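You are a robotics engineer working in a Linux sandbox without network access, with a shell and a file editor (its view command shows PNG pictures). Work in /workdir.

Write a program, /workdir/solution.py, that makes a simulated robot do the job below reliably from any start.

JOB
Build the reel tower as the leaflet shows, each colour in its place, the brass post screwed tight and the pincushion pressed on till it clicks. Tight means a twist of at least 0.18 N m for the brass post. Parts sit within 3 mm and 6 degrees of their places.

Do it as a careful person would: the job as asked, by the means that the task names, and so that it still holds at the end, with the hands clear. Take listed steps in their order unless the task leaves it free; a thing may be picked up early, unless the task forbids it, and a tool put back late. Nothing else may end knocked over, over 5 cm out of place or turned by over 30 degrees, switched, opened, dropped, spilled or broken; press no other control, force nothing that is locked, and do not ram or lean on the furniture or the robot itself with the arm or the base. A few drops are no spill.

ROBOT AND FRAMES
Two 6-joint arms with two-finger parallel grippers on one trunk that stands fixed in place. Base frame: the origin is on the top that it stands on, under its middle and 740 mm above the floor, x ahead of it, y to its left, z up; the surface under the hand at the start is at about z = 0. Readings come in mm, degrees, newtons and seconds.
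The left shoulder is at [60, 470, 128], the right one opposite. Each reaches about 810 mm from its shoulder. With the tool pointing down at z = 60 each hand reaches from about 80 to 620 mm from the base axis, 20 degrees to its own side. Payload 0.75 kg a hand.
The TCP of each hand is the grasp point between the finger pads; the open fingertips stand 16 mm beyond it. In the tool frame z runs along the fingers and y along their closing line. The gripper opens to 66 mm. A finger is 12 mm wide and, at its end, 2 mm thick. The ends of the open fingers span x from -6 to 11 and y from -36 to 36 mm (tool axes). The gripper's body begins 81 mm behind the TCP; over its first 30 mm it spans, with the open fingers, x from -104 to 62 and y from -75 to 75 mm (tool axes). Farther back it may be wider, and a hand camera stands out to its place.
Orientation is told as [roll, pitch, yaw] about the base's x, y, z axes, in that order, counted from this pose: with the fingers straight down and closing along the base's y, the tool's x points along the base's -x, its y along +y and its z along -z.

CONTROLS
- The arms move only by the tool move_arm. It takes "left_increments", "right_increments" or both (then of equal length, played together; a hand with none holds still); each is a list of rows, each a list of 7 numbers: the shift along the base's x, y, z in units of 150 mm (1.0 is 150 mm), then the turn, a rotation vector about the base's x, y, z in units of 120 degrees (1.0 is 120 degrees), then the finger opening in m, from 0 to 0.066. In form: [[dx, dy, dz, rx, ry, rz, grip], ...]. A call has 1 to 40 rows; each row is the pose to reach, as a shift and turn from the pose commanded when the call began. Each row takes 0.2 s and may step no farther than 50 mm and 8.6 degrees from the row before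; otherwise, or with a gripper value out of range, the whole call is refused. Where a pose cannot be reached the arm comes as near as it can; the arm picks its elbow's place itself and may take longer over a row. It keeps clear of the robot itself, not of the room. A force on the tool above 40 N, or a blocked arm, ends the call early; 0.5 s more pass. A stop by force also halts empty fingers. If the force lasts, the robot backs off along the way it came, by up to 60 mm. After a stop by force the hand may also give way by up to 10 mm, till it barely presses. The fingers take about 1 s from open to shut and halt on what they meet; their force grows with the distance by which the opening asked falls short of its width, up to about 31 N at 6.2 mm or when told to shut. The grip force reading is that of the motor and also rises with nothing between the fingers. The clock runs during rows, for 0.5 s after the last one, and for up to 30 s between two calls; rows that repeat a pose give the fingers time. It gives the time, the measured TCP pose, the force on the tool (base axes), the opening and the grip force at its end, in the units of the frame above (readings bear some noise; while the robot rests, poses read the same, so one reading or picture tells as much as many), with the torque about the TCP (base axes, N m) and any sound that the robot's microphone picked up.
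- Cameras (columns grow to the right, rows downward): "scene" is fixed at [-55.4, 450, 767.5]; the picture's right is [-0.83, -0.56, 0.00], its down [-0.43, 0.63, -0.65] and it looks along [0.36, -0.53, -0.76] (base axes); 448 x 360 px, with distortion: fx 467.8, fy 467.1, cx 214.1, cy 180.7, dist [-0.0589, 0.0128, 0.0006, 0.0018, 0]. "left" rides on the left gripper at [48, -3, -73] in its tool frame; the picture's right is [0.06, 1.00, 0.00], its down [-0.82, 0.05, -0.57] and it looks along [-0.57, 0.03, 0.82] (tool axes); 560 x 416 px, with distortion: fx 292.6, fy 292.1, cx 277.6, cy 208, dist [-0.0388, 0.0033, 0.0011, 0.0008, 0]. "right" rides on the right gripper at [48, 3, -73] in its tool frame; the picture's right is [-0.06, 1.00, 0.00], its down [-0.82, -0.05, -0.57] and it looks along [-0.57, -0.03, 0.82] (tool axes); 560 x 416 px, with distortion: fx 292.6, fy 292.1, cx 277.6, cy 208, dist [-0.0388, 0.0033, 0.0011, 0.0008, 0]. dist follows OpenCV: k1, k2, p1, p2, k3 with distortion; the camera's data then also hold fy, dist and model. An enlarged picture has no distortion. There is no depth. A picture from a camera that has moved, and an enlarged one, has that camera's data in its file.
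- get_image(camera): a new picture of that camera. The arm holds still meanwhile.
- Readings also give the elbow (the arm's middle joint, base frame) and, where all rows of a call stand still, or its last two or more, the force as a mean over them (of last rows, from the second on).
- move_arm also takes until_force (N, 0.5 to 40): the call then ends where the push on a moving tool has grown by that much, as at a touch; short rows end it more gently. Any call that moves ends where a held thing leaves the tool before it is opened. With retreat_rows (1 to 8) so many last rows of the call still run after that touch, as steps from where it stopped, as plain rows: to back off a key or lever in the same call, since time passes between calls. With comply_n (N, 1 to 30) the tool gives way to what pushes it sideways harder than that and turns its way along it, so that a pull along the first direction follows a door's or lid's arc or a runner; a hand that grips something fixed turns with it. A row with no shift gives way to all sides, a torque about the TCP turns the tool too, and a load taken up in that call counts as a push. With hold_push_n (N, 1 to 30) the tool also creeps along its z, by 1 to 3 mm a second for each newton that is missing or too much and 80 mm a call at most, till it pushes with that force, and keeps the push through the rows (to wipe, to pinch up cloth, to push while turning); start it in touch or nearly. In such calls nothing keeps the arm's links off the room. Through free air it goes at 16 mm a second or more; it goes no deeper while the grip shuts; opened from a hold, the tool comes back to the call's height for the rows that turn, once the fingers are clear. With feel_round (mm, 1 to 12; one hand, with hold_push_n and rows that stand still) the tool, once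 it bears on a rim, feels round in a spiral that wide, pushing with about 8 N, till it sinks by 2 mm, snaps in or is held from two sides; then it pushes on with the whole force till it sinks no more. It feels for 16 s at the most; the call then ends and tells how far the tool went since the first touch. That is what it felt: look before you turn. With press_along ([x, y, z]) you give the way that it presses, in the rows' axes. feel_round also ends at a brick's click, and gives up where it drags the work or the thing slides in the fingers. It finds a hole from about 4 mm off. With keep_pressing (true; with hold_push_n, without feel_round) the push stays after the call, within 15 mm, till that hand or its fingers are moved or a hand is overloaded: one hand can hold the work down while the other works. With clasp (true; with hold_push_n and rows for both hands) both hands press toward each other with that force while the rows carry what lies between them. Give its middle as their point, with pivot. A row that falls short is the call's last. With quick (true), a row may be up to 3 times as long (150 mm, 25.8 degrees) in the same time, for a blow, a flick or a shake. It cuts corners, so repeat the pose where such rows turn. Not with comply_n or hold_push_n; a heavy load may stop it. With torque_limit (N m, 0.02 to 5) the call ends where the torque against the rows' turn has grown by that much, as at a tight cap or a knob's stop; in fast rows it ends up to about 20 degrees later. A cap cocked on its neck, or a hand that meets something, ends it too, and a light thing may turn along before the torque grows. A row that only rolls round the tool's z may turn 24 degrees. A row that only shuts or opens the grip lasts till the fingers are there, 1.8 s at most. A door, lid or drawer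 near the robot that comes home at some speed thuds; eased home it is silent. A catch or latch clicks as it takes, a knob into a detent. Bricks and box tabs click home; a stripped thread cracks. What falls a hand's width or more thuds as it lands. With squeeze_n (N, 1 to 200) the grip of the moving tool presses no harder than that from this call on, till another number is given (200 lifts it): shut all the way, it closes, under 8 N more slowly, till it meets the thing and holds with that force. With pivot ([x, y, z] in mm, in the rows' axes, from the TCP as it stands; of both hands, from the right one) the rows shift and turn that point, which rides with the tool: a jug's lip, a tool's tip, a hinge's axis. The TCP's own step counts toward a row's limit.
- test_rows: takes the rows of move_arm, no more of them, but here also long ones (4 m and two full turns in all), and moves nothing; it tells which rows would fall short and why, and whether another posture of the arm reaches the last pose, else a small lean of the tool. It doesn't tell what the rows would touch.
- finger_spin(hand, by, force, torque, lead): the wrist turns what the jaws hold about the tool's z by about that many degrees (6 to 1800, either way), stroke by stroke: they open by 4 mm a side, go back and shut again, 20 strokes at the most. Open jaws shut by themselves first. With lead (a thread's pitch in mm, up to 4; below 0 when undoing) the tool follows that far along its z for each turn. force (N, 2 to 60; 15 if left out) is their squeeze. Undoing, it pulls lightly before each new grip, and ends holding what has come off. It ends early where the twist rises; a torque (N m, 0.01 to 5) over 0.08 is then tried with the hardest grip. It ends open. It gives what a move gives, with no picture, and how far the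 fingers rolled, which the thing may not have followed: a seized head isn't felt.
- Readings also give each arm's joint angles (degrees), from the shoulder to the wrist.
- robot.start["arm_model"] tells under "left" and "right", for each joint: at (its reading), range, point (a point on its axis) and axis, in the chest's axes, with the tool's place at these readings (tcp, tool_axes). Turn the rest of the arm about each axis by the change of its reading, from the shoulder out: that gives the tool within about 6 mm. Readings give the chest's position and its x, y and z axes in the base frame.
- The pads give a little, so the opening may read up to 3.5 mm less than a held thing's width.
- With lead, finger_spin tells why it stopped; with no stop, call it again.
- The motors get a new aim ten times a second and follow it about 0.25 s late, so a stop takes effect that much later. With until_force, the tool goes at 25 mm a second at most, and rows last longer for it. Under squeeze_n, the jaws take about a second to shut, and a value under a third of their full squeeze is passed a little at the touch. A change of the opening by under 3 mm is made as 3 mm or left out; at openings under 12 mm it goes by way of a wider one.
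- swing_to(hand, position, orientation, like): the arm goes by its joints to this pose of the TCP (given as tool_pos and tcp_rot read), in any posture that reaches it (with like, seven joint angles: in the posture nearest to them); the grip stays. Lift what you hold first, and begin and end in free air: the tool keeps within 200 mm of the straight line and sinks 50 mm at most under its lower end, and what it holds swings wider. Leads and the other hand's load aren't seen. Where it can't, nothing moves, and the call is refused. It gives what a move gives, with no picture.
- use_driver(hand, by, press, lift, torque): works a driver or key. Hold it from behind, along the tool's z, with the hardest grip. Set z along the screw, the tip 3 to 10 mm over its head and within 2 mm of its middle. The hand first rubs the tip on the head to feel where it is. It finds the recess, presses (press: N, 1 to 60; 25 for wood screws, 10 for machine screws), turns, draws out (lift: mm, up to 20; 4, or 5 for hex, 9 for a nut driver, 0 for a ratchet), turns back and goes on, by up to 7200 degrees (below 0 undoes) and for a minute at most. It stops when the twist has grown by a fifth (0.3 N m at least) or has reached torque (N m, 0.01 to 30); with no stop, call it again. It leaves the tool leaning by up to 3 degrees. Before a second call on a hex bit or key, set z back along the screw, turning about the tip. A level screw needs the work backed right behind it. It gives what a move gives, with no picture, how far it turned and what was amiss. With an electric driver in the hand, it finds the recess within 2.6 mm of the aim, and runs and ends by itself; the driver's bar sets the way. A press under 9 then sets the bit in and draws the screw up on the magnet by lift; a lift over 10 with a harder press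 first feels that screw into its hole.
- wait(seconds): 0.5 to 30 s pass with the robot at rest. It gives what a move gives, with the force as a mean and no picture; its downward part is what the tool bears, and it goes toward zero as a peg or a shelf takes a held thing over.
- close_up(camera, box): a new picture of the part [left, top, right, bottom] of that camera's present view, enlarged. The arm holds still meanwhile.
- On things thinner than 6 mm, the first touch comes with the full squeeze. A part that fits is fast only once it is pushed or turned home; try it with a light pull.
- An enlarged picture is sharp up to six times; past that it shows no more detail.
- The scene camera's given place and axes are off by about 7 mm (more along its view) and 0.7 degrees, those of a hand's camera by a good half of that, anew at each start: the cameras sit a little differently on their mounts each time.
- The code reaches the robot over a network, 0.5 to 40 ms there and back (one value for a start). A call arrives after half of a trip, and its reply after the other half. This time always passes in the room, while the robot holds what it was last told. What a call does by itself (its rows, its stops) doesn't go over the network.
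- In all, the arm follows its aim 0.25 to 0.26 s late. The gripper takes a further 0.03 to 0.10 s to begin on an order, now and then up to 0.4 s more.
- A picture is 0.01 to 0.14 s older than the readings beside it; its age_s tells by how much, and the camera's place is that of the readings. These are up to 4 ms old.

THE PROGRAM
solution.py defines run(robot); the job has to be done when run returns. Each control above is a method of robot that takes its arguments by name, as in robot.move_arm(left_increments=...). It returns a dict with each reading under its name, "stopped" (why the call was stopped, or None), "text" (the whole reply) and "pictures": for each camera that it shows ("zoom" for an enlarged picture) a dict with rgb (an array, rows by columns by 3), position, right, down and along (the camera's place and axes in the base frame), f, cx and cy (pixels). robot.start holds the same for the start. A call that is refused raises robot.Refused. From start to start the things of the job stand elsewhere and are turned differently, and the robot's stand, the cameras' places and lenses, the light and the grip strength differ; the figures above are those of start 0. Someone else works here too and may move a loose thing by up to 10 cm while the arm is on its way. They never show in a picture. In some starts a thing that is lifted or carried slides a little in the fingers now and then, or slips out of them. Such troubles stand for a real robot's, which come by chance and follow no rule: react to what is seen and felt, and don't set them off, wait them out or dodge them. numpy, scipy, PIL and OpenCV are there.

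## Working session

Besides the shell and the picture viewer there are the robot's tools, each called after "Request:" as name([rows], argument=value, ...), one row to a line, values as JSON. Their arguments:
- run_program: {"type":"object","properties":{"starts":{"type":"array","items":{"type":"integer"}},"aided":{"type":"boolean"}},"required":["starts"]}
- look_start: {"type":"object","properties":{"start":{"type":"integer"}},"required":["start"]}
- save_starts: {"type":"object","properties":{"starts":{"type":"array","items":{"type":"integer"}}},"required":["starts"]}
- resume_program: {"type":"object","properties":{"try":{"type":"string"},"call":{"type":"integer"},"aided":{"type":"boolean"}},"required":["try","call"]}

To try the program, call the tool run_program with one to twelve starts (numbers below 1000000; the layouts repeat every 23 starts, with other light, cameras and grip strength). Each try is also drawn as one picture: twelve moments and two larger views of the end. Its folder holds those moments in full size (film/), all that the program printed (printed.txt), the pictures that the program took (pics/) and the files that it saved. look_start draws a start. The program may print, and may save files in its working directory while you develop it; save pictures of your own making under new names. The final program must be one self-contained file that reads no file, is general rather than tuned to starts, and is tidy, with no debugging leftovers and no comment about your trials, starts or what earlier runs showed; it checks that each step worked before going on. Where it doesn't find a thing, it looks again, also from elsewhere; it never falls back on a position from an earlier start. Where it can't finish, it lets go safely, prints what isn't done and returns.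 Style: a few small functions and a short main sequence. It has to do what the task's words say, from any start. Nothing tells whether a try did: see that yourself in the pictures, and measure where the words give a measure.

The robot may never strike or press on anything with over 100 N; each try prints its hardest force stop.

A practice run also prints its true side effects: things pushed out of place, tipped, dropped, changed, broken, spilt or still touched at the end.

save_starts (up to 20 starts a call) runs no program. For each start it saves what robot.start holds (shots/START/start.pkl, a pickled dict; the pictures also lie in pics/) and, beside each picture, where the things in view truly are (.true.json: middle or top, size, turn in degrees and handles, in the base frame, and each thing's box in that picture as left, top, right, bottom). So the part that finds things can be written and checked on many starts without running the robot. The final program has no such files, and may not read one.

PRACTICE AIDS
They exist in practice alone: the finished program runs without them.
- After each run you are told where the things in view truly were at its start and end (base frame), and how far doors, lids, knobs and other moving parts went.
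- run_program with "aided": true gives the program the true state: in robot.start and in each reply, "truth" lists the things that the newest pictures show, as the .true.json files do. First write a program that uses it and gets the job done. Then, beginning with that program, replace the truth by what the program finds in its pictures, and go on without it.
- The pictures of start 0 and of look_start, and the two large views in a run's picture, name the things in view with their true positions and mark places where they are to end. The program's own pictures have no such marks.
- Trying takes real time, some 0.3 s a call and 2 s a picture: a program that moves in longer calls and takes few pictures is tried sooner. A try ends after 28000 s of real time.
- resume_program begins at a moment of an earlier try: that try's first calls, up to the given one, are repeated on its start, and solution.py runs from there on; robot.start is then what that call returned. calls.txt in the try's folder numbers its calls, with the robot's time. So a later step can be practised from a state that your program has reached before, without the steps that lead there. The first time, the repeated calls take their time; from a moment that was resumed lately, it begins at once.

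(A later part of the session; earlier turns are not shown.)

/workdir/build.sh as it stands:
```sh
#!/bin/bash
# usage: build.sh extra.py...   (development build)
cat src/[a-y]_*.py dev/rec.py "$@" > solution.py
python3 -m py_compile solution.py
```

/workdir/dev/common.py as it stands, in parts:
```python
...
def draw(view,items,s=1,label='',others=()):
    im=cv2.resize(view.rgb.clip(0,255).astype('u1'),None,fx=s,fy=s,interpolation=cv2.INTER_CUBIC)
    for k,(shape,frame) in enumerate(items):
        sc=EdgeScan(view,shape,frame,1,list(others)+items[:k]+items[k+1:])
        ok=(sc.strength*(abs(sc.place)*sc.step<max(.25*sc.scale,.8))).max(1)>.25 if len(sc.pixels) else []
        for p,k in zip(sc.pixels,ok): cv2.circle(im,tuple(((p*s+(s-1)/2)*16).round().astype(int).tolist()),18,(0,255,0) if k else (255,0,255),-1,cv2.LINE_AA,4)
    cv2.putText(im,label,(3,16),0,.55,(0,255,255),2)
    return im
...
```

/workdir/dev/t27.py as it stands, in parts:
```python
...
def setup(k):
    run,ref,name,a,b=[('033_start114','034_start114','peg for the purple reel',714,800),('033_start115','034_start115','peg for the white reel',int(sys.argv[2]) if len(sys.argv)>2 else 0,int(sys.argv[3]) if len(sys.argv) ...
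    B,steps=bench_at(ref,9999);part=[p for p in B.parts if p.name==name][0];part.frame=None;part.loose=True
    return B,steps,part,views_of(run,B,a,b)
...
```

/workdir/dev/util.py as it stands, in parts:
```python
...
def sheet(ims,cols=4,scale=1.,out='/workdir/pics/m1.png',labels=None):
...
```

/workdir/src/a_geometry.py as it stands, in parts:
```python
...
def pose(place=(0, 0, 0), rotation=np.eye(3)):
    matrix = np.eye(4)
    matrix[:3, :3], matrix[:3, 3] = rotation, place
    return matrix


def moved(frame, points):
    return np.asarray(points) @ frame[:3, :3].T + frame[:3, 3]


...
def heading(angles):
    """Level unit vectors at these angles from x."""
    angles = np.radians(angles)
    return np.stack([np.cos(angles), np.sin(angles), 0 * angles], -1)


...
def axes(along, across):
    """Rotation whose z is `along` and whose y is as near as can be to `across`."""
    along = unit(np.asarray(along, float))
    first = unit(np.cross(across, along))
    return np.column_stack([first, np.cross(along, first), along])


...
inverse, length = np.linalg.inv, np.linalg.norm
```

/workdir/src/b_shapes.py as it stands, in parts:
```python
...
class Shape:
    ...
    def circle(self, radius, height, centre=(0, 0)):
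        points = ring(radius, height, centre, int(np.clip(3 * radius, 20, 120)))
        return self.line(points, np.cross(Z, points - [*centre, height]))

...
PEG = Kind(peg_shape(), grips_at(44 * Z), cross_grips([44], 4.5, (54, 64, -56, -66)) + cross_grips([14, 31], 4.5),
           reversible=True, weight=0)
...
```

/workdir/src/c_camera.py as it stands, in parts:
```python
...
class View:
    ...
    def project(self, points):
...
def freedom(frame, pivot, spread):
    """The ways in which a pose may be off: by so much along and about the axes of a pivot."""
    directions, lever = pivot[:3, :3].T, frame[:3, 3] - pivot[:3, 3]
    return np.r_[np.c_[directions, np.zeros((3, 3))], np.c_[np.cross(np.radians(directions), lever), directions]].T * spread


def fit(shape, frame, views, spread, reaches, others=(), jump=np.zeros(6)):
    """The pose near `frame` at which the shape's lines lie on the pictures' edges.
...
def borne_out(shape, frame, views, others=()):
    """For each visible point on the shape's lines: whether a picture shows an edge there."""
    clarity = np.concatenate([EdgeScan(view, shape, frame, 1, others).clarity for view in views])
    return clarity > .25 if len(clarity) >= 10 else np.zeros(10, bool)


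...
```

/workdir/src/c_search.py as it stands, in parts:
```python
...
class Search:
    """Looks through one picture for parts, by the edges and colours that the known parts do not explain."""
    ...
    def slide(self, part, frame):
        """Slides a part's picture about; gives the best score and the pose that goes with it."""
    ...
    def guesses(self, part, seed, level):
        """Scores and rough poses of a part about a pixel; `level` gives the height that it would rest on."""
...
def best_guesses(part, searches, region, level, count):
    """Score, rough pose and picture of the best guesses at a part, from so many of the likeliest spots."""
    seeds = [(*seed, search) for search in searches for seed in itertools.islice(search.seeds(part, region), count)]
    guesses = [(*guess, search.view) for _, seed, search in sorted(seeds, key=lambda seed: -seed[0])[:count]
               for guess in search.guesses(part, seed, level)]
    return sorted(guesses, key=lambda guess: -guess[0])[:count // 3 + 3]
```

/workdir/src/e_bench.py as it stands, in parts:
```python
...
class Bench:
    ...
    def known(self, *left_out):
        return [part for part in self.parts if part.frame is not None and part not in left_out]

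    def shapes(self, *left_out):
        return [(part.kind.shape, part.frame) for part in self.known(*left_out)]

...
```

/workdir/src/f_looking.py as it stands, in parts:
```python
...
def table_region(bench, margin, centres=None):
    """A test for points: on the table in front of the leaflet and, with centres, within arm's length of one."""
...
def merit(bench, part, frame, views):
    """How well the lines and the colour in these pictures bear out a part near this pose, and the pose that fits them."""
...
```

```bash
cd /workdir && cat src/e_bench.py src/f_looking.py
```

```text
# ------------------------------------------------------------------ planning

# The plane in which the leaflet leans behind the mat
LEAFLET = np.array([(229 + .506 * height, across, height - 33) for height in range(0, 270, 12) for across in range(-300, 301, 12)])
# The trunk and the arms' bases
ROBOT = np.vstack([ring(radius, height, centre, 60) for centre, radius, low, high in
                   [((0, 0), 60, 0, 70), ((0, 0), 28, 70, 500)]
                   + [((60, side), *drum) for side in (-470, 470) for drum in ((104, 0, 90), (70, 100, 170))]
                   for height in range(low, high + 1, 10)])
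WALLS = np.array([705., 715.])  # how far ahead and to either side the room is free
TALLEST = 125.
APPROACH, LIFT = 50., 28.  # how far the hand goes straight to a grip, and straight up from it
GAPES = 19., 9.  # how much wider than a part the fingers open to take it, and where there is little room


@dataclasses.dataclass(eq=False)
class Seat:
    """A place for a part: `offset` is its pose on the `base`, into or onto which it goes by `depth`."""
    part: Part
    base: Part
    offset: np.ndarray
    depth: float = 0
    lead: float = 0  # how much higher still the part has to come in
    snug: float = 0  # the last of the depth, which takes more than a light push
    landmark: Part = None  # what to take bearings from where the base is too small for that
    tries: int = 0

    @property
    def frame(self):
        return self.base.frame @ self.offset

    @property
    def symmetry(self):
        return self.part.kind.symmetry if self.depth else self.part.kind.step

    def turned_like(self, model):
        return turned_like(self.frame, model, self.symmetry)

    def has_part(self, within, lean=0):
        """Whether the part stands on the seat's axis, no more than so far above its place; the tower may lean so much."""
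        local = inverse(self.frame) @ self.part.frame
        aside = 4 + np.radians(lean) * max(self.frame[2, 3] - MAT_TOP - FOOT_HEIGHT, 0)
        return length(local[:2, 3]) < aside and angle_between(local[:3, 2], Z) < 6 + lean and -6 < local[2, 3] < within

    @property
    def started(self):
        return self.has_part(self.depth - 3, 9)


@dataclasses.dataclass
class Plan:
    """How an arm takes a part, seen as at `start`, and puts it in a seat, turned as at `goal`."""
    cost: float = np.inf
    seat: Seat = None
    arm: Arm = None
    start: np.ndarray = None
    grip: np.ndarray = None
    goal: np.ndarray = None


def cheapest(plans):
    return min(plans, key=lambda plan: plan.cost, default=Plan())


class Bench:
    """Both arms and all that is known to stand on the table; plans moves that keep clear of it."""

    def __init__(self, robot):
        self.right, self.left = self.arms = [Arm(robot, side) for side in ("right", "left")]
        self.foot, self.rack = Part("foot", FOOT, "wood", loose=False), Part("peg rack", RACK, "walnut", loose=False)
        self.parts = [self.foot, self.rack, Part("block", BLOCK, "walnut", loose=False)]
        self.surveyed, self.gape = False, GAPES[0]
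        self.tried = []  # the tool's poses at the grips since a part was last fitted

    def add(self, name, kind, colour):
        self.parts.append(Part(name, kind, colour))
        return self.parts[-1]

    def floor(self, points):
        """The height of the mat or the table under these points."""
        local = moved(inverse(self.foot.frame), points)[..., :2]
        return MAT_TOP * ((local > MAT[0]) & (local < MAT[1])).all(-1)

    def level(self, place):
        """The height of whatever a thing at this place would lie on."""
        tops = [(part, part.corners[:, 2].max()) for part in self.known() if part.kind.flat]
        return max([self.floor(place)] + [top for part, top in tops if part.distance(np.array([*place[:2], top - 2])) < -1])

    def known(self, *left_out):
        return [part for part in self.parts if part.frame is not None and part not in left_out]

    def shapes(self, *left_out):
        return [(part.kind.shape, part.frame) for part in self.known(*left_out)]

    def obstacles(self, *left_out):
        leaflet = moved(self.foot.frame, LEAFLET) if self.foot.frame is not None else np.full((1, 3), 9999.)
        return np.vstack([leaflet, ROBOT] + [moved(part.frame, part.kind.shape.skin) for part in self.known(*left_out)])

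    def clearance(self, arm, joints, points, opening, loaded=False):
        """How near the hand, its load and the forearm come to these points; how near the hand comes to the floor."""
        tool, hand = arm.tool_at(joints), hand_shape(round(opening))
        elbow, wrist = arm.chain(joints)[2][2:4]
        high = points[points[:, 2] > min(elbow[2], wrist[2]) - 80] - elbow
        forearm = length(high - (high @ (wrist - elbow) / FOREARM ** 2).clip(0, 1)[:, None] * (wrist - elbow), axis=1) - 42
        gaps, lows = [forearm.min(initial=40)], []
        for shape, frame in [(hand, tool)] + ([(arm.held.kind.shape, tool @ arm.in_hand)] if loaded else []):
            corners = moved(frame, shape.corners)
            near = points[((points > corners.min(0) - 30) & (points < corners.max(0) + 30)).all(1)]
            gaps += [shape.distance(moved(inverse(frame), near)).min(initial=40), (WALLS - abs(corners[:, :2])).min()]
            lows.append((corners[:, 2] - (self.floor(corners) if self.surveyed else TALLEST)).min())
        return min(gaps), min(lows)

    @staticmethod
    def awkwardness(joints):
        """A cost for postures near the joints' limits, a straight wrist or a stretched elbow."""
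        room = np.minimum(joints - JOINT_LOW, JOINT_HIGH - joints)
        return abs(joints[3]) / 30 + abs(joints[5]) / 120 + (np.clip(1 - room / [10, 10, 25, 25, 20, 25], 0, 1) ** 2).sum() * 12

    def pose_cost(self, arm, tools, points, opening):
        """A cost for going through these poses of the tool; infinite where one is out of reach or bumps."""
        path = [arm.joints_for(tool) for tool in tools]
        if any(joints is None for joints in path) or abs(path[-1] - path[0]).max() > 50:
            return np.inf
        gap, low = np.min([self.clearance(arm, joints, points, opening) for joints in path], 0)
        if gap < 1.5 or low < -1:
            return np.inf
        return max(map(self.awkwardness, path)) + 40 * np.clip(1 - gap / 14, 0, 1) ** 2 + 2 * max(5 - low, 0)

    def take_cost(self, arm, tool, points, width):
        if abs(tool[2, 1]) > .55 or tool[2, 2] > -.4 or arm.joints_for(shifted(tool, (LIFT + 8) * Z)) is None:
            return np.inf
        line = [shifted(tool, -back * tool[:3, 2]) for back in (0, APPROACH / 2, APPROACH)]
        repeats = sum(length((tool - other) * [60, 60, 60, 1]) < 30 for other in self.tried)
        return self.pose_cost(arm, line, points, min(width + self.gape, WIDE_OPEN)) + 25 * abs(tool[2, 1]) + 6 * repeats ** 2

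    def put_cost(self, arm, tool, points, width):
        if tool[2, 2] > -.38:
            return np.inf
        return self.pose_cost(arm, [shifted(tool, height * Z) for height in (0, 25, 60)], points, width + 12)

    def plan(self, seat, grips=None):
        """The cheapest way for either arm to take a part and put it in this seat."""
        part, kind = seat.part, seat.part.kind
        points, best, steps = self.obstacles(part), Plan(), np.arange(0, 360, kind.step)
        turns = steps - steps[:, None]
        underneath = (part.distance(points) < 22) & (points[:, 2] < part.corners[:, 2].min() + 3)
        starts = [part.frame] + [part.frame @ kind.flip] * kind.reversible
        sunk = pose(np.clip((self.floor(part.corners) - part.corners[:, 2]).max(), 0, 5) * Z)  # by an error of sight
        for grip, arm, start in itertools.product(grips or [*kind.grips, *kind.lying_grips * part.lying], self.arms, starts):
            cost, width = angle_between(grip[:3, 2], -Z) / 8 + 4 * (grip[2, 0] > .1), kind.width(grip)
            angles = steps + bearing(start[2]) * part.lying  # so that one of them closes on the level
            if cost < best.cost:
                tools = [sunk @ spun(start, angle) @ grip for angle in angles]
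                cost = cost + np.array([[self.take_cost(arm, tool, points[~underneath], width)] for tool in tools])
            if cost.min() < best.cost:
                cost = cost + [self.put_cost(arm, spun(seat.frame, angle) @ grip, points, width) for angle in angles]
                cost[turns % seat.symmetry > 0] = np.inf
            while cost.min() < best.cost:
                take, put = np.unravel_index(cost.argmin(), cost.shape)
                if not arm.admits(tools[take]):
                    cost[take] = np.inf
                elif not arm.admits(spun(seat.frame, angles[put]) @ grip):
                    cost[:, put] = np.inf
                else:
                    best = Plan(cost.min(), seat, arm, start, spun(np.eye(4), angles[take]) @ grip, spun(seat.frame, turns[take, put]))
        return best

    def plan_with_load(self, arm, seat, margin=25):
        """A plan for the load as it sits: turned as it is, unless another turn is easier by a margin."""
        goal, points = seat.turned_like(arm.load), self.obstacles(arm.held)
        return cheapest(Plan(self.put_cost(arm, spun(goal, angle) @ inverse(arm.in_hand), points, arm.width) + margin * (angle > 0),
                             seat, arm, goal=spun(goal, angle)) for angle in range(0, 360, seat.symmetry))

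    def viewpoint(self, arm, point, distance, swing=0, tilt=-15, subject=None):
        """A cost, and a tool pose near this swing and tilt from which the free half of the picture shows a point."""
        from_point, options = pose(-moved(arm.mount(), distance * turn(17 * X) @ Z)), []
        for azimuth, lean in itertools.product(range(-180, 180, 30), range(-30, 61, 15)):
            tool = tilted(point, bearing(point - arm.shoulder) + azimuth, lean) @ from_point
            joints = arm.joints_for(tool)
            if joints is not None:
                options.append((abs(azimuth - swing) / 30 + abs(lean - tilt) / 8 + self.awkwardness(joints) / 2, tool, joints))
        points = self.obstacles(arm.held)
        for cost, tool, joints in sorted(options, key=lambda option: option[0]):
            eye = moved(tool, arm.mount()[:3, 3])
            hidden = any(part.kind.shape.hides(moved(inverse(part.frame), eye), moved(inverse(part.frame), [point + 3 * Z]))[0]
                         for part in self.known(subject, arm.held))
            if not hidden and min(self.clearance(arm, joints, points, WIDE_OPEN)) > 22:
                return cost, tool
        return np.inf, None

    def face(self, point, distance, arms=None, **wishes):
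        """Points a camera at a point; gives the arm that found that easiest, or None if none can."""
        options = [(*self.viewpoint(arm, point, distance, **wishes), arm) for arm in arms or self.arms]
        _, tool, arm = min(options, key=lambda option: option[0] + 2 * option[2].parked)
        if tool is not None:
            arm.opening = WIDE_OPEN
            self.travel(arm, tool)
            return arm

    def park(self, *arms):
        for arm in arms:
            if not arm.parked:
                arm.drift = np.eye(4)
                self.lift_over(arm, arm.tool_at(PARKED))

    @staticmethod
    def joints_above(arm, tool, height):
        """Joint readings with the tool raised to a height, and drawn in or out as far as the reach asks."""
        outward = heading(bearing(tool[:3, 3] - arm.shoulder))
        for shift in sorted(range(-200, 100, 15), key=abs):
            joints = arm.joints_for(shifted(tool, max(height - tool[2, 3], 0) * Z + shift * outward))
            if joints is not None:
                return joints

    def travel(self, arm, tool):
        """Takes one hand to a pose in free air, with the other out of its way."""
        self.park(*(other for other in self.arms if other is not arm))
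        if length(tool[:3, 3] - arm.tool[:3, 3]) > 100:
            arm.drift = np.eye(4)
        self.lift_over(arm, tool)

    def lift_over(self, arm, tool):
        """Takes the hand over everything in between to a pose."""
        start, end, points = arm.joints, arm.joints_for(tool), self.obstacles(arm.held)
        if end is None:
            raise Trouble(f"the {arm.side} hand cannot reach there")

        def gap(joints):
            return self.clearance(arm, joints, points, max(arm.width, arm.opening), arm.held is not None)

        needed, lowest = np.minimum(np.minimum(gap(start), gap(end)) - 3, [18, 130])
        far = length(tool[:2, 3] - arm.tool[:2, 3]) > 110
        routes = []
        for height in range(0, 420, 30):
            up, over = (self.joints_above(arm, ends, height) for ends in (arm.tool, tool))
            if up is None or over is None or 0 < height < min(arm.tool[2, 3], tool[2, 3]):
                continue
            legs = [arm.joint_path(*leg) for leg in ((start, up), (up, over), (over, end))]
            legs[1] = legs[1] or [over]
            gaps = [np.reshape([gap(joints) for joints in leg], (-1, 2)) for leg in legs]
            slack = min(np.vstack(gaps)[:, 0].min() - needed, np.vstack(gaps)[:, 1].min() - lowest,
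                        gaps[1][len(gaps[1]) // 4:len(gaps[1]) * 3 // 4 + 1, 1].min() - 70 * far)
            routes.append((slack, sum(legs, [])))
            if slack >= 0:
                break
        if not routes:
            raise Trouble(f"the {arm.side} hand finds no way there")
        arm.follow(max(routes, key=lambda route: route[0])[1])


# ------------------------------------------------------------------ looking

TABLE = np.array([[10, -580], [520, 340]])
SURE, PLAUSIBLE, GONE = .45, .26, .12  # merits


def foot_in(bench, view):
    """The pose at which a picture shows the foot, turned as its diamond tells, or None."""
    guesses = best_guesses(bench.foot, [Search(view, [])], lambda places: places[:, 0] > 0, lambda place: MAT_TOP, 5)
    for frame in [part.frame for part in bench.known()] + [frame for _, frame, _ in guesses]:
        frame = fit(FOOT.shape, frame, [view], [8, 8, 10, 4, 4, 4], (25, 10, 4))
        pixels = view.project(moved(frame, -70 * heading(np.arange(5) * 72.)))
        redness = tint_of(view.colours(pixels), view.grey)[:, 0]
        frame = fit(FOOT.shape, spun(frame, 72 * redness.argmin()), [view], [3, 3, 5, 2, 2, 2], (5, 2.5, 1.2))
        support = borne_out(FOOT.shape, frame, [view]).mean()
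        note("foot", view, frame, support, redness)  # dev
        if support > .8 and view.shows(pixels).all() and redness.min() < np.median(redness) - .3:
            return frame


def add_sighting(bench, arm):
    """Looks at the foot, and fits its place and the errors of both arms to all sightings of it."""
    view = arm.look(moved(bench.foot.frame, ring(100, 0)) if arm.sightings else None)
    view.grey = arm.grey = grey_of([view]) if arm.grey is None else arm.grey
    seen = foot_in(bench, view)
    if seen is None:
        return
    arm.sightings.append((arm.joints, inverse(view.frame) @ seen))
    rough = seen if bench.foot.frame is None else bench.foot.frame

    def foot_at(values):
        return pose([values[30], values[31], MAT_TOP + FOOT_HEIGHT], turn(values[32] * Z))

    def misfits(values):
        return np.r_[bench.right.misfits(values[:15], foot_at(values)), bench.left.misfits(values[15:30], foot_at(values))]

    start = np.r_[bench.right.errors, bench.left.errors, rough[:2, 3], bearing(rough[:3, 0])]
    values = least_squares(misfits, start, loss="soft_l1" if len(arm.sightings) > 3 else "linear", max_nfev=10).x
    bench.right.errors, bench.left.errors, bench.foot.frame = values[:15], values[15:30], foot_at(values)
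    note("calibrated", arm.side, values[30:], arm.errors, abs(misfits(values)).max())  # dev


def calibrate(bench):
    """Finds the tower's foot and has both hands look at it from several sides."""
    for place in [(300, -60), (300, -240), (300, 120), (170, -100), (430, -100)]:
        if bench.foot.frame is None and bench.face(np.array([*place, 40.]), 340, [bench.right]):
            add_sighting(bench, bench.right)
    wishes = [(300, 0, 15), (270, -60, 15), (250, -90, -15), (250, 0, -30), (250, 90, -15), (270, 60, 15), (330, 0, 30)]
    for arm in bench.arms:
        for distance, swing, tilt in wishes if bench.known() else []:
            if bench.face(bench.foot.frame[:3, 3], distance, [arm], swing=swing, tilt=tilt):
                add_sighting(bench, arm)
        if len(arm.sightings) < 2:
            raise Trouble(f"the {arm.side} hand cannot make out the tower's foot")


def table_region(bench, margin, centres=None):
    """A test for points: on the table in front of the leaflet and, with centres, within arm's length of one."""
    def region(points):
        inside = ((points[:, :2] >= TABLE[0] - margin) & (points[:, :2] <= TABLE[1] + margin)).all(1)
        inside &= moved(inverse(bench.foot.frame), points)[:, 0] < LEAFLET[0, 0] - 4
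        return inside if centres is None else inside & (length(points[:, None, :2] - centres[:, :2], axis=2).min(1) < 110 + margin)
    return region


def sweep(bench, region, tilt):
    """Pictures that between them show all of a region of the table, and what may stand there."""
    places, views = box_corners(range(-60, 600, 48), range(-660, 660, 48), [0]), []
    bases = np.array([[0, 0], *(arm.shoulder[:2] for arm in bench.arms)])
    places = places[region(places) & (length(places[:, None, :2] - bases, axis=2) > [80, 125, 125]).all(1)]
    while len(places):
        near = length(places[:, None] - places, axis=2) < 140
        hand = min(bench.arms, key=lambda arm: arm.parked).tool[:3, 3]
        target = places[np.argmax(near.sum(1) - length(places - hand, axis=1) / 25)]
        arm, done = bench.face(target + 50 * Z, 290, tilt=tilt), length(places - target, axis=1) < 30
        if arm:
            views.append(view := arm.look())
            around = (places[:, None] + np.r_[ring(25, 0, count=4), [55 * Z]]).reshape(-1, 3)
            shown = view.shows(view.project(around)) & ~view.hidden(around) & (unit(view.eye - around)[:, 2] > .7)
            done |= shown.reshape(len(places), -1).all(1)
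        places = places[~done]
    return views


def visible_points(view, part, frame, others):
    """The points on a part's faces that a picture shows, and their share of those turned toward it."""
    points = facing_points(view, part.kind.shape, frame)
    shown = view.shows(view.project(points)) & ~view.hidden(points, others)
    return points[shown], shown.mean()


def clearest(part, frame, views, others):
    """Weights and pictures of the few that show a part at this pose best."""
    middle = moved(frame, part.kind.middle)
    shares = [(visible_points(view, part, frame, others)[1], view) for view in views if view.shows(view.project(middle))]
    return sorted(((share ** 2 * view.scale(middle), view) for share, view in shares if share > .5), key=lambda pair: -pair[0])[:4]


def merit(bench, part, frame, views):
    """How well the lines and the colour in these pictures bear out a part near this pose, and the pose that fits them."""
    others, shape = bench.shapes(part), part.kind.shape
    ranked, pivot = clearest(part, frame, views, others), pose(moved(frame, part.kind.middle))
    if not ranked:
        return 0, frame
    frame = fit(shape, frame, [view for _, view in ranked], freedom(frame, pivot, [4, 4, 4, 4, 4, 4]), (9, 4), others)
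    supports, tints = [], []
    for _, view in ranked:
        near = fit(shape, frame, [view], freedom(frame, pivot, [2, 2, 1, 1, 1, 1]), (3, 1.2), others)
        supports.append(borne_out(shape, near, [view], others).mean())
        tints += list(tint_of(view.colours(view.project(np.r_[visible_points(view, part, near, others)[0], [pivot[:3, 3]]])), view.grey))
    support = np.average([.5, *supports], weights=[.3] + [min(weight, 2) for weight, _ in ranked])
    colour = likeness(np.median(tints, 0), part.colour)
    note("guess", part, ranked[0][1], frame, len(ranked), support, colour, np.median(tints, 0))  # dev
    return support ** 2 * colour ** .3, frame


def clashes(bench, part, frame):
    """Whether a part at this pose would be inside another, or under what it should lie on."""
    points, middle = moved(frame, part.kind.shape.skin[::3]), moved(frame, part.kind.middle)
    return middle[2] < bench.level(middle) - 1 or any((other.distance(points) < -2).mean() > .08 for other in bench.known(part))


def candidates(bench, parts, views, region, count):
    """Merits and poses at which these pictures may show each of the parts."""
    searches = [Search(view, bench.known()) for view in views]
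    for part in parts:
        tried, kind = [], part.kind
        for hole in RACK_HOLES if kind is PEG and bench.rack.frame is not None else []:
            yield *merit(bench, part, bench.rack.frame @ pose(hole), views), part
        for _, guess, view in best_guesses(part, searches, region, bench.level, count):
            middle = moved(guess, kind.middle)
            guess = fit(kind.shape, guess, [view], freedom(guess, pose(middle), [4, 4, 3, 4, 4, 6]), (6, 2.5, 1), bench.shapes(part))
            support = borne_out(kind.shape, guess, [view], bench.shapes(part)).mean()
            sight, lowest = view.eye - middle, moved(guess, kind.shape.corners)[:, 2].min()
            for floor in {bench.level(point) for point in middle + ring(14, 0, count=4) if support > .5}:
                frame = shifted(guess, sight * (floor - lowest) / sight[2])
                marks = moved(frame, [0 * Z, 2 * kind.middle, 20 * X * kind.flat])
                if all(abs(marks - other).max() > 4 for other in tried):
                    tried.append(marks)
                    yield *merit(bench, part, frame, views), part


def variants(bench, part):
    """The poses of a part that a far look may have confused; the pincushion leans only where it is off an edge."""
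    kind = part.kind
    if kind is CUSHION:
        inner, outer = (np.array([bench.level(point) for point in part.middle + ring(radius, 0)]) for radius in (5, 22))
        axis = unit(np.cross((outer - outer.max()) @ ring(1, 0), Z))
        return [pose(part.middle, turn(lean * axis)) @ pose(-kind.middle) for lean in [0] + [12, 22] * bool(inner.min() < outer.max())]
    if kind is PEG:
        return [part.frame @ pose(slide * Z) for slide in (0, -7, 7)]
    ends = [part.frame] + [part.frame @ kind.flip] * (part.lying and not kind.reversible)
    return [spun(end, roll) for end in ends for roll in range(0, 15 if kind.flat else kind.symmetry, 15)]


def inspect(bench, part):
    """Measures a part's pose from near by, or forgets it if it is not there; gives the wide pictures taken.

    A part that hardly stands out from its background is looked at again from the other side.
    """
    views = []
    for swing in 0, 150:
        arm = bench.face(part.middle, 270, swing=swing, tilt=10, subject=part)
        if arm is None:
            return views
        views.append(arm.look())
        close = arm.look(part.middle + ring(part.kind.radius + 22, 0))
        worth, frame = max((merit(bench, part, variant, [close]) for variant in variants(bench, part)), key=lambda result: result[0])
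        note("inspect", part, [views[-1], close], frame, worth)  # dev
        if worth > PLAUSIBLE:
            part.frame = frame
            return views
        if worth < GONE:
            break
    part.forget()
    return views


def likeliest_first(found, parts):
    """Candidates in order of merit, headed by those that between them give the parts the best places, one each."""
    found = sorted(found, key=lambda one: -one[0])
    middles = np.reshape([moved(frame, part.kind.middle)[:2] for _, frame, part in found], (-1, 2))
    cells = [(parts.index(part), (length(middles - middle, axis=1) < 22).argmax()) for middle, (*_, part) in zip(middles, found)]
    table = np.zeros((len(parts), len(found)))
    for cell, (worth, *_) in zip(cells, found):
        table[cell] = max(table[cell], worth - GONE)
    chosen = set(zip(*linear_sum_assignment(table, maximize=True)))
    return [one for one, cell in sorted(zip(found, cells), key=lambda pair: pair[1] not in chosen)]


def find(bench, parts, views, region):
    """Gives a pose to those of the parts that the pictures show."""
    for count in (9, 30):
        missing, doubted = [part for part in parts if part.frame is None], []
        found = list(candidates(bench, missing, views, region, count)) if missing else []
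        for worth, frame, part in likeliest_first(found, missing):
            if part.frame is None and worth > GONE and doubted.count(part) < 3 and not clashes(bench, part, frame):
                part.frame, last = frame, part.last
                note("found", part, worth)  # dev
                if worth < SURE:
                    doubted.append(part)
                    views = views + inspect(bench, part)
                    part.last = last


def look_alikes(bench, parts):
    """The loose parts that may have been taken for one of these."""
    return [other for other in bench.known() if other.loose and any(
        other.kind is not part.kind and likeness(np.array(TINTS[other.colour]), part.colour) > .3 for part in parts)]


def search_for(bench, parts):
    """Looks for parts whose pose is not known: round where they were last, then everywhere, from two slants."""
    missing = parts
    for nearby, margin, tilt in (True, 10, 0), (False, 0, 0), (False, 60, 20):
        missing = [part for part in missing if part.frame is None]
        for other in [] if nearby else look_alikes(bench, missing):
            other.forget()
            missing.append(other)
        centres = np.array([part.last for part in missing if part.last is not None]) if nearby else None
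        if missing and (centres is None or len(centres)):
            bench.surveyed = False
            find(bench, missing, sweep(bench, table_region(bench, margin, centres), tilt), table_region(bench, margin + 50, centres))
    bench.surveyed = True
    for part in parts:
        part.last = None


def survey(bench):
    """Finds everything on the table. The pegs are taken to stand in their rack till a closer look tells otherwise."""
    views, region = sweep(bench, table_region(bench, 0), -15), table_region(bench, 60)
    find(bench, [part for part in bench.parts if not part.loose], views, region)
    if bench.rack.frame is not None:
        bench.rack.frame = pose([*bench.rack.middle[:2], MAT_TOP], turn(bearing(bench.rack.frame[:3, 0]) * Z))
        holes = sorted(moved(bench.rack.frame, RACK_HOLES), key=lambda hole: length(hole - bench.foot.middle))
        for peg, hole in zip([part for part in bench.parts if part.kind is PEG], holes):
            peg.frame = pose(hole)
    find(bench, bench.parts, views, region)
    search_for(bench, bench.parts)


def locate(bench, part):
    """Makes sure of where a part is, and that none of the loose ones around it has been moved."""
    for _ in range(3):
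        search_for(bench, [other for other in bench.parts if other is part or other.last is not None])
        if part.frame is None:
            break
        views = inspect(bench, part)
        for other in bench.known(part):
            if other.loose and other.kind is not PEG and any(weight > .55 for weight, _ in clearest(other, other.frame, views, bench.shapes(other))):
                if merit(bench, other, other.frame, views)[0] < GONE:
                    note("gone", other.name)  # dev
                    other.forget()
        if all(other.frame is not None or other.last is None for other in bench.parts):
            return
    if part.frame is None:
        raise Trouble(f"the {part.name} is not to be found")
```

```bash
cd /workdir && ./build.sh dev/common.py && cat dev/off.py | head -80 && time OMP_NUM_THREADS=1 python3 dev/t27.py 0 && time OMP_NUM_THREADS=1 python3 dev/t25.py 2>&1 | tail -30
```

```text
"""offline helpers on top of src"""
import sys,glob,os; sys.path.insert(0,'/workdir/dev')
exec(''.join(open(f).read() for f in sorted(glob.glob('/workdir/src/[a-y]_*.py'))))
from util import *
def fake(log,d):
    class R:
        start=dict(log[0]['res'])
        test_rows=staticmethod(lambda **k:{'text':''});Refused=KeyError
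    R.start['pictures']={c:dict(p,rgb=np.array(Image.open(f'{d}/pics/000_{c}.png').convert('RGB'))) for c,p in R.start['pictures'].items()}
    return R
def viewof(arm,l):
    arm.take_readings(l['state'],np.array(l['state'][arm.side+'_joint angles'])[[0,1,3,4,5,6]])
    return arm.view_of(picof(l))
def draw(view,items,s=1):
    im=cv2.resize(view.rgb.clip(0,255).astype('u1'),None,fx=s,fy=s,interpolation=cv2.INTER_CUBIC)
    for shape,frame in items:
        sc=EdgeScan(view,shape,frame,1)
        ok=(sc.strength*(abs(sc.place)*sc.step<max(.25*sc.scale,.8))).max(1)>.25 if len(sc.pixels) else []
        for p,k in zip(sc.pixels,ok): cv2.circle(im,tuple(((p*s+(s-1)/2)*16).round().astype(int).tolist()),18,(0,255,0) if k else (255,0,255),-1,cv2.LINE_AA,4)
    return im
def plane(view,O,U,V,ur,vr,s,grid=5):
    a,b=np.meshgrid(np.arange(*ur,1/s),np.arange(*vr,1/s)[::-1])
    im=view.colours(view.project(O+a[...,None]*U+b[...,None]*V)).clip(0,255).astype('u1');H,W=a.shape
    for u in range(int(np.ceil(ur[0]/grid))*grid,int(ur[1]),grid):
        for v in range(int(np.ceil(vr[0]/grid))*grid,int(vr[1]),grid):
            c=(int(round((u-ur[0])*s)),int(round(H-1-(v-vr[0])*s)))
            cv2.circle(im,c,2 if u%10==0 and v%10==0 else 1,(255,0,0) if u==0 or v==0 else (0,255,255),-1)
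            if u==0 and v%10==0: cv2.putText(im,str(v),(0,c[1]+4),0,.45,(0,255,0))
    return im
def note(*a): pass
def survey_of(d):
    P,F,E=pickle.load(open(d+'/survey.pkl','rb'))
    return [View(p,fr,[(fingers(66,1.5),t)],g) for p,fr,t,g in P],F
def bench_at(run,n):
    import gzip
    d=rundir(run);cks=sorted(int(f.split('ck')[-1][:-4]) for f in glob.glob(d+'/ck*.pkl'));k=max([c for c in cks if c<=n] or cks[:1])
    parts,arms,tries=pickle.load(gzip.open(f'{d}/ck{k}.pkl','rb'))
    global Arm
    A=Arm;Arm=lambda *a:A.__new__(A);B=Bench(None);Arm=A;steps=leaflet_steps(B);B.surveyed=True
    if run[:3]<'023': parts=parts[:7]+parts[17:]+parts[7:17]
    for p,x in zip(B.parts,parts): p.frame,p.last,p.loose=x[:3]
    for a,dd in zip(B.arms,arms): a.__dict__.update(dd);a.held=None if a.held is None else B.parts[a.held];a.robot=type('R',(),{'test_rows':staticmethod(lambda **k:{'text':''}),'Refused':KeyError})
    return B,steps
def view_at(B,log,n):
    l=[l for l in log if l['n']==n][0];arm=getattr(B,l['args']['camera']);arm.drift=np.eye(4)
    return arm,viewof(arm,l)
def fits(run): return {f[0]:f for f in pickle.load(open(rundir(run)+'/fits.pkl','rb'))}
_LOGS={}
def fviews(run,f):
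    if run not in _LOGS: _LOGS[run]={l['n']:l for l in loadlog(run)}
    return [View(picof(_LOGS[run][n]),fr,[(fingers(w,1.5),t)]) for n,fr,t,w in f[2]]
def crop(view,pts,items,size=(420,560),gain=1.):
    px=view.project(pts);c=(px.min(0)+px.max(0))/2;s=min(np.array(size)/(np.ptp(px,axis=0)+1e-3));
    M=np.array([[s,0,size[0]/2-s*c[0]],[0,s,size[1]/2-s*c[1]]])
    im=cv2.warpAffine((255*(view.rgb/255).clip(0,1)**gain).astype('u1'),M,size,flags=cv2.INTER_CUBIC)
    for shape,frame in items:
        sc=EdgeScan(view,shape,frame,1)
        ok=(sc.strength*(abs(sc.place)*sc.step<max(.25*sc.scale,.8))).max(1)>.25 if len(sc.pixels) else []
        for p,k in zip(sc.pixels,ok): cv2.circle(im,tuple(((M@[*p,1])*16).round().astype(int).tolist()),18,(0,255,0) if k else (255,0,255),-1,cv2.LINE_AA,4)
    return im
[717, 720, 724, 727, 731, 735, 739, 743, 747, 751, 755, 759, 763, 766, 769, 772, 775, 779, 782, 785, 788, 791, 795, 798]
level 122.59588883259948 clash False merit 0.5433993250812219 [(np.float64(1.79), 763), (np.float64(1.34), 791), (np.float64(1.21), 788), (np.float64(1.17), 717)]
3 9 [(0.27, [291.0, 72.0, 22.0]), (0.27, [256.0, 103.0, 39.0]), (0.24, [313.0, 151.0, 32.0]), (0.22, [312.0, 103.0, 38.0]), (0.2, [258.0, 55.0, 41.0])]
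3 30 [(0.27, [268.0, 71.0, 27.0]), (0.27, [291.0, 72.0, 22.0]), (0.27, [256.0, 103.0, 39.0]), (0.25, [521.0, 4.0, 12.0]), (0.24, [511.0, 6.0, 21.0])]
24 9 [(0.19, [304.0, -106.0, 64.0]), (0.15, [314.0, 151.0, 38.0]), (0.14, [282.0, -90.0, 153.0]), (0.13, [258.0, 104.0, 36.0]), (0.1, [266.0, 111.0, 30.0])]
24 30 [(0.39, [323.0, 178.0, 18.0]), (0.15, [314.0, 151.0, 38.0]), (0.13, [258.0, 104.0, 36.0]), (0.11, [252.0, 145.0, 28.0]), (0.11, [324.0, 182.0, 35.0])]
Traceback (most recent call last):
  File "/workdir/dev/t25.py", line 7, in <module>
    K=int(sys.argv[1]);rng=np.random.default_rng(K)
          ~~~~~~~~^^^
IndexError: list index out of range
real	0m21.628s
user	0m21.155s
sys	0m0.343s

real	0m0.575s
user	0m0.506s
sys	0m0.067s
```

```bash
cd /workdir && cat dev/t25.py && cat > dev/t29.py <<'EOF'
import sys;sys.path.insert(0,'/workdir/dev')
from t27 import *
B,steps,part,V=setup(0)
true=pose([305,-102,126],axes(heading(-31.),Z))@pose(-31*Z)
ims=[]
for v in V:
    if v.n not in (763,791,788,717): continue
    S=Search(v,B.known());px=v.project(moved(true,31*Z))
    seeds=list(itertools.islice(S.seeds(part,table_region(B,60)),30))
    print(v.n,px.round(),[(i,round(float(h),3),s.tolist()) for i,(h,s) in enumerate(seeds) if length(s-px)<70], 'top',round(float(seeds[0][0]),3))
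    for h,s in seeds:
        if length(s-px)<70: print('   ',s,[(round(float(w),2),moved(f,31*Z).round().tolist()) for w,f in S.guesses(part,s,B.level)])
    print('  true slide',S.slide(part,true)[0])
    im=draw(v,[(PEG.shape,true)])
    for h,s in seeds: cv2.circle(im,tuple(s.astype(int).tolist()),4,(255,0,0),1)
    ims.append(im)
sheet(ims,2,1)
EOF
OMP_NUM_THREADS=1 python3 dev/t29.py
```

```text
"""the real look_at_load on logged pegs, also with a wrong belief"""
import sys;sys.path.insert(0,'/workdir/dev')
import off
from t20 import *
from off import _LOGS
import re,time,types
K=int(sys.argv[1]);rng=np.random.default_rng(K)
def real(B,part,views,t,belief):
    arm=types.SimpleNamespace(held=part,tool=t,load=belief,holding=True)
    try: off.look_at_load(B,arm,views)
    except off.Trouble: return None
    return part.frame
def seen(eye,a,b): return length(np.cross(unit(moved(a,62*Z)-eye),moved(b,62*Z)-eye))
def err(ref,f): return 99 if f is None else max(length(moved(f,h*Z)-moved(ref,h*Z)) for h in (0,62))
if K==0:
  for c in CASES:
    B,seat,views,view,t2,inh,s,s2=rebuild(*c);t1=views[1].occluders[0][1];t0=time.time()
    f=real(B,seat.part,views,t1,t1@inh);new=inverse(t1)@f;g=real(B,seat.part,[view],t2,t2@new)
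    print(c[0],'sighting',(inverse(inh)@new)[:3,3].round(1),'given way',round(seen(view.eye,t2@new,g),1),'with old belief',round(seen(view.eye,t2@inh,real(B,seat.part,[view],t2,t2@inh)),1),'s',round(time.time()-t0,1))
E1,E2,E3,E4=[],[],[],[]
for d in sorted(glob.glob('/workdir/runs/03[0124]_*'))[K::2]:
    run=d.split('/')[-1];F=fits(run);L=open(d+'/dev.txt').read().split('\n');n=0
    for k,l in enumerate(L):
        m=l.startswith('   home') and re.match(r'   v(\d+) peg',L[k+1])
        if m:
            n+=1;f=F[int(m.group(1))];g=F[f[0]-1]
            if g[1]!=f[1] or n in(1,3,4): continue
            B,steps=bench_at(run,f[2][0][0]);part=[p for p in B.parts if p.name==f[1]][0];tag=(run[9:],f[0])
            views,t=fviews(run,g),g[2][-1][2];pads=t@pose(9*Z)
            E1.append((err(g[4],real(B,part,views,t,g[3])),tag))
            wrong=pads@pose(rotation=turn(rng.uniform(-12,12)*Y))@inverse(pads)@g[4]@pose(rng.uniform(-12,5)*Z)
            r=real(B,part,views,t,wrong);E2.append((99 if r is None else length((r-g[4])[:2,3]),tag))
            views,t=fviews(run,f),f[2][-1][2];pads=t@pose(9*Z);r=real(B,part,views,t,f[3])
            E3.append((99 if r is None else seen(views[0].eye,f[3],r),tag))
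            wrong=f[3]@pose(-rng.uniform(5,10)*Z);r=real(B,part,views,t,wrong)
            E4.append((-(99 if r is None else seen(views[0].eye,wrong,r)),tag))
    _LOGS.clear()
for name,E_ in (('same as logged',E1),('tip xy from wrong belief',E2),('given way, good',E3),('-given way, slid',E4)):
    print(name,len(E_),np.percentile([e for e,_ in E_],[50,90,97]).round(1),[(round(float(e),1),t) for e,t in sorted(E_)[::-1][:5]])
717 [299. 200.] [(7, 0.03, [309.5, 209.5]), (15, 0.012, [265.5, 141.5]), (20, 0.009, [249.5, 165.5]), (29, 0.005, [313.5, 181.5])] top 0.091
    [309.5 209.5] [(0.33, [322.0, -106.0, 135.0]), (0.23, [336.0, -126.0, 135.0])]
    [265.5 141.5] [(0.21, [270.0, -123.0, 37.0]), (0.21, [268.0, -140.0, 45.0])]
    [249.5 165.5] [(0.23, [268.0, -144.0, 45.0]), (0.23, [267.0, -148.0, 45.0])]
    [313.5 181.5] [(0.2, [314.0, -97.0, 135.0]), (0.19, [321.0, -106.0, 127.0])]
  true slide 0.2204034749034749
763 [141.  13.] [(0, 0.128, [173.5, 17.5]), (1, 0.094, [129.5, 13.5]), (2, 0.065, [105.5, 1.5]), (13, 0.028, [197.5, 5.5]), (15, 0.022, [149.5, 33.5]), (18, 0.017, [173.5, 45.5]), (23, 0.011, [197.5, 33.5]), (29, 0.006, [161.5, 69.5])] top 0.128
    [173.5  17.5] [(0.46, [282.0, -90.0, 154.0]), (0.36, [305.0, -101.0, 135.0])]
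    [129.5  13.5] [(0.44, [284.0, -91.0, 154.0]), (0.38, [304.0, -100.0, 127.0])]
    [105.5   1.5] [(0.38, [303.0, -100.0, 135.0]), (0.35, [303.0, -100.0, 127.0])]
    [197.5   5.5] [(0.45, [283.0, -90.0, 154.0]), (0.31, [295.0, -93.0, 135.0])]
    [149.5  33.5] [(0.41, [304.0, -99.0, 127.0]), (0.4, [303.0, -101.0, 135.0])]
    [173.5  45.5] [(0.43, [304.0, -101.0, 135.0]), (0.41, [304.0, -98.0, 127.0])]
    [197.5  33.5] [(0.36, [280.0, -90.0, 154.0]), (0.35, [297.0, -94.0, 127.0])]
    [161.5  69.5] [(0.21, [356.0, -94.0, 37.0]), (0.19, [353.0, -95.0, 37.0])]
  true slide 0.40493922214897826
788 [ 20. 103.] [(1, 0.06, [1.5, 77.5]), (14, 0.022, [41.5, 129.5]), (19, 0.014, [89.5, 93.5]), (25, 0.007, [25.5, 65.5])] top 0.07
    [ 1.5 77.5] [(0.2, [311.0, -75.0, 135.0]), (0.2, [314.0, -91.0, 135.0])]
    [ 41.5 129.5] [(0.19, [317.0, -119.0, 135.0]), (0.19, [314.0, -101.0, 127.0])]
    [89.5 93.5] [(0.17, [348.0, -45.0, 135.0]), (0.16, [337.0, -54.0, 135.0])]
    [25.5 65.5] [(0.19, [306.0, -47.0, 135.0]), (0.16, [306.0, -55.0, 135.0])]
  true slide 0.12789349593495933
791 [520. 166.] [(3, 0.049, [533.5, 169.5]), (26, 0.012, [513.5, 149.5])] top 0.086
    [533.5 169.5] [(0.46, [309.0, -100.0, 135.0]), (0.35, [306.0, -100.0, 127.0])]
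    [513.5 149.5] [(0.4, [301.0, -95.0, 135.0]), (0.33, [306.0, -100.0, 127.0])]
  true slide 0.37198863157894735
```

```bash
cd /workdir && ls pics | tail -5; cat >> dev/t29.py <<'EOF'
searches=[Search(v,B.known()) for v in V]
for count in (9,30):
  print('count',count)
  for w,guess,view in best_guesses(part,searches,table_region(B,60),B.level,count):
    middle=moved(guess,PEG.middle)
    g=fit(PEG.shape,guess,[view],freedom(guess,pose(middle),[4,4,3,4,4,6]),(6,2.5,1),B.shapes(part))
    sup=borne_out(PEG.shape,g,[view],B.shapes(part)).mean()
    print(view.n,round(float(w),2),middle.round(),guess[:3,2].round(2),'->',moved(g,PEG.middle).round(),g[:3,2].round(2),round(sup,2),round(merit(B,part,g,V)[0],2))
EOF
OMP_NUM_THREADS=1 python3 dev/t29.py | sed -n '/^count/,$p'; grep -n "def sheet" -A8 dev/util.py
```

```text
s22.png
s5.png
s6.png
s7.png
s9.png
count 9
779 0.63 [284. 111.  34.] [-0.16  0.94  0.29] -> [283. 109.  34.] [-0.13  0.95  0.28] 0.68 0.05
779 0.61 [269. 104.  34.] [0.03 0.96 0.29] -> [271. 105.  34.] [0.09 0.96 0.27] 0.52 0.1
779 0.6 [286. 106.  34.] [-0.16  0.94  0.29] -> [284. 108.  33.] [-0.12  0.95  0.28] 0.69 0.06
779 0.6 [271. 110.  34.] [0.03 0.96 0.29] -> [269. 112.  32.] [-0.08  0.96  0.26] 0.68 0.1
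720 0.48 [286.  75.  34.] [0.03 0.96 0.29] -> [287.  72.  34.] [-0.06  0.96  0.26] 0.5 0.06
763 0.46 [282. -90. 154.] [0. 0. 1.] -> [280. -90. 154.] [ 0.01 -0.02  1.  ] 0.56 0.14
count 30
779 0.63 [284. 111.  34.] [-0.16  0.94  0.29] -> [283. 109.  34.] [-0.13  0.95  0.28] 0.68 0.05
779 0.61 [269. 104.  34.] [0.03 0.96 0.29] -> [271. 105.  34.] [0.09 0.96 0.27] 0.52 0.1
779 0.6 [286. 106.  34.] [-0.16  0.94  0.29] -> [284. 108.  33.] [-0.12  0.95  0.28] 0.69 0.06
779 0.6 [271. 110.  34.] [0.03 0.96 0.29] -> [269. 112.  32.] [-0.08  0.96  0.26] 0.68 0.1
779 0.51 [258. 144.  26.] [0.03 1.   0.  ] -> [258. 144.  25.] [0.01 1.   0.01] 0.61 0.11
720 0.51 [266.  72.  34.] [-0.16  0.94  0.29] -> [265.  72.  34.] [-0.17  0.94  0.29] 0.38 0.08
720 0.5 [259.  93.  26.] [0.03 1.   0.  ] -> [258.  92.  27.] [-0.    1.   -0.01] 0.49 0.13
779 0.5 [253. 145.  34.] [-0.16  0.94  0.29] -> [244. 147.  31.] [-0.15  0.93  0.33] 0.37 0.09
782 0.5 [328. 183.  34.] [0.03 0.96 0.29] -> [324. 181.  34.] [0.02 0.95 0.32] 0.6 0.14
720 0.49 [270.  72.  34.] [0.03 0.96 0.29] -> [270.  72.  33.] [-0.02  0.95  0.32] 0.46 0.1
782 0.49 [317. 170.  34.] [-0.16  0.94 -0.29] -> [319. 170.  34.] [-0.21  0.94 -0.28] 0.44 0.17
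782 0.49 [312. 168.  26.] [0.03 1.   0.  ] -> [313. 167.  26.] [ 0.01  1.   -0.03] 0.46 0.23
720 0.48 [286.  75.  34.] [0.03 0.96 0.29] -> [287.  72.  34.] [-0.06  0.96  0.26] 0.5 0.06
36:def sheet(ims,cols=4,scale=1.,out='/workdir/pics/m1.png',labels=None):
37-    from PIL import ImageDraw
38-    ims=[Image.open(i).convert('RGB') if isinstance(i,str) else Image.fromarray(np.clip(i,0,255).astype('u1')) for i in ims]
39-    ims=[i.resize((int(i.width*scale),int(i.height*scale)),Image.LANCZOS) for i in ims]
40-    w=max(i.width for i in ims);h=max(i.height for i in ims)
41-    M=Image.new('RGB',(w*cols,h*((len(ims)+cols-1)//cols)))
42-    for k,i in enumerate(ims):
43-        if labels: ImageDraw.Draw(i).text((3,3),str(labels[k]),fill=(0,255,0),font_size=14)
44-        M.paste(i,((k%cols)*w,(k//cols)*h))
```

View /workdir/pics/m1.png

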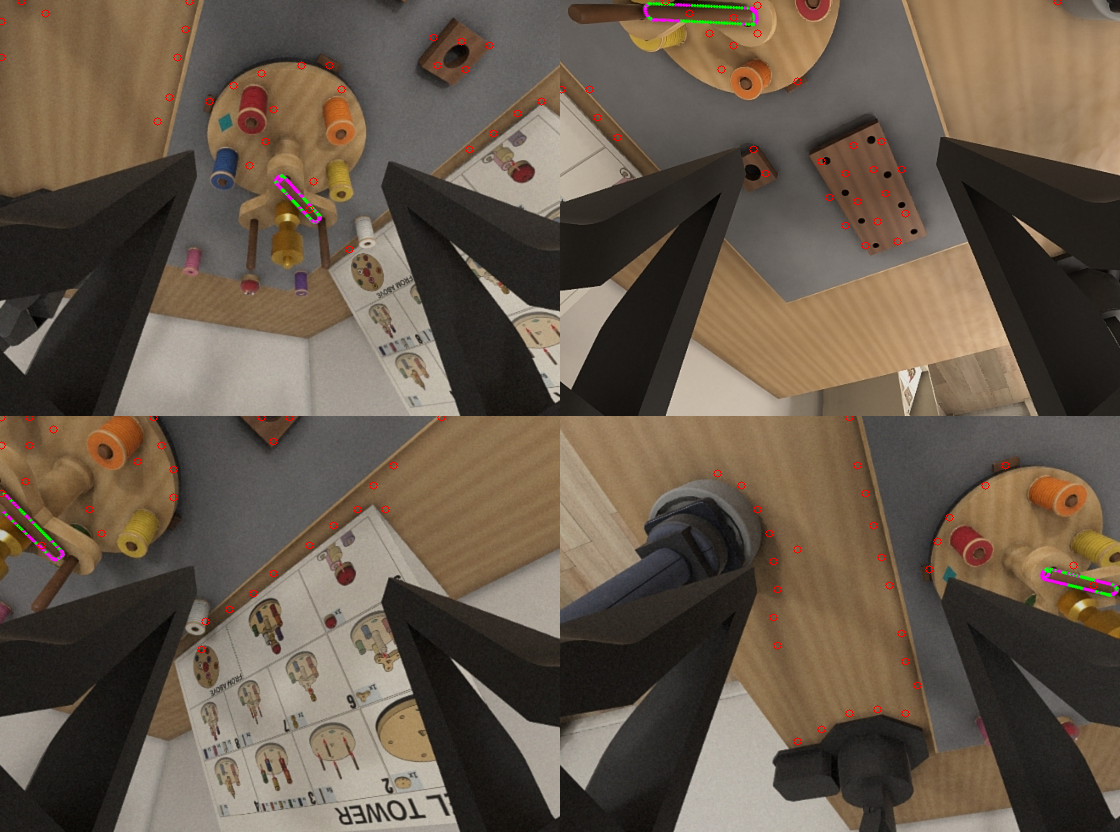

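```bash
cd /workdir && cat dev/t28.py; cat > dev/t30.py <<'EOF'
import glob,re,collections,numpy as np
S=collections.defaultdict(list)
for d in sorted(glob.glob('/workdir/runs/02[6-9]_*')+glob.glob('/workdir/runs/03[0124]_*')):
    try: L=open(d+'/dev.txt').read().split('\n')
    except: continue
    name=None
    for k,l in enumerate(L):
        if 'plan' in l[:12]:
            m=re.search(r'(peg|reel|column|tier|brass post|pincushion)',l); name=m and m.group(1)
        m=re.match(r'\s+home (\d+) left (-?[\d.]+)',l)
        if m: S[name,int(m.group(1))].append((float(m.group(2)),d[-12:]))
for k in sorted(S,key=str):
    v=S[k];print(k,len(v),np.percentile([x for x,_ in v],[50,90,100]).round(1),sorted(v)[-8:] if k[1]==10 else '')
EOF
python3 dev/t30.py; OMP_NUM_THREADS=1 timeout 500 python3 dev/t25.py 0
```

```text
import glob,re,sys,collections,numpy as np
G=collections.defaultdict(list);M=[]
for f in sorted(sum([glob.glob(f'/workdir/runs/{r}_*/dev.txt') for r in sys.argv[1:]],[])):
    for sec in open(f).read().split('\n== ')[1:]:
        if not sec.startswith('peg'): continue
        A=sec.split('push 0 sunk')[1:];k='tier' if re.match('peg for the (white|pink|purple)',sec) else 'foot'
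        for i,a in enumerate(A):
            h=re.findall(r'home (\d+) left ([-0-9.]+)',a);s=[float(a.split()[0])]+[float(x) for x in re.findall(r'push 7 sunk ([-0-9.]+)',a)]
            if i==len(A)-1 and h: G[k,h[-1][0]].append(float(h[-1][1]))
            elif i<len(A)-1: M.append((k[0],s,[float(x[1]) for x in h]))
for k,v in sorted(G.items()): print(k,len(v),np.percentile(v,[0,10,50,90,100]).round(1))
for m in M: print(*m,end=' | ')
('brass post', 0) 60 [-1.5 -1.   0.1] 
('brass post', 2) 94 [-0.1  1.1  1.9] 
('column', 0) 62 [0.2 1.4 1.9] 
('column', 2) 11 [0.1 2.4 4.8] 
('column', 5) 4 [1.4 1.6 1.6] 
('peg', 0) 509 [0.  1.4 8.5] 
('peg', 10) 8 [4.6 6.4 7.2] [(-1.2, '/030_start70'), (2.3, '032_start105'), (2.8, '/027_start30'), (4.6, '/031_start96'), (4.7, '032_start105'), (5.8, '/029_start49'), (6.0, '/031_start85'), (7.2, '/031_start85')]
('peg', 5) 49 [0.2 3.6 7.7] 
('pincushion', 0) 58 [0.7 1.3 1.7] 
('pincushion', 5) 2 [1.2 1.3 1.3] 
('reel', 0) 491 [0.5 1.  7.9] 
('reel', 10) 4 [3.6 6.1 6.8] [(2.0, '/031_start89'), (2.8, '/029_start54'), (4.3, '/030_start69'), (6.8, '/030_start70')]
('reel', 2) 20 [0.6 1.7 2.8] 
('reel', 5) 21 [1.5 2.7 7.3] 
('tier', 0) 60 [0.1 0.9 8.3] 
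('tier', 5) 3 [0.  0.2 0.2] 
```

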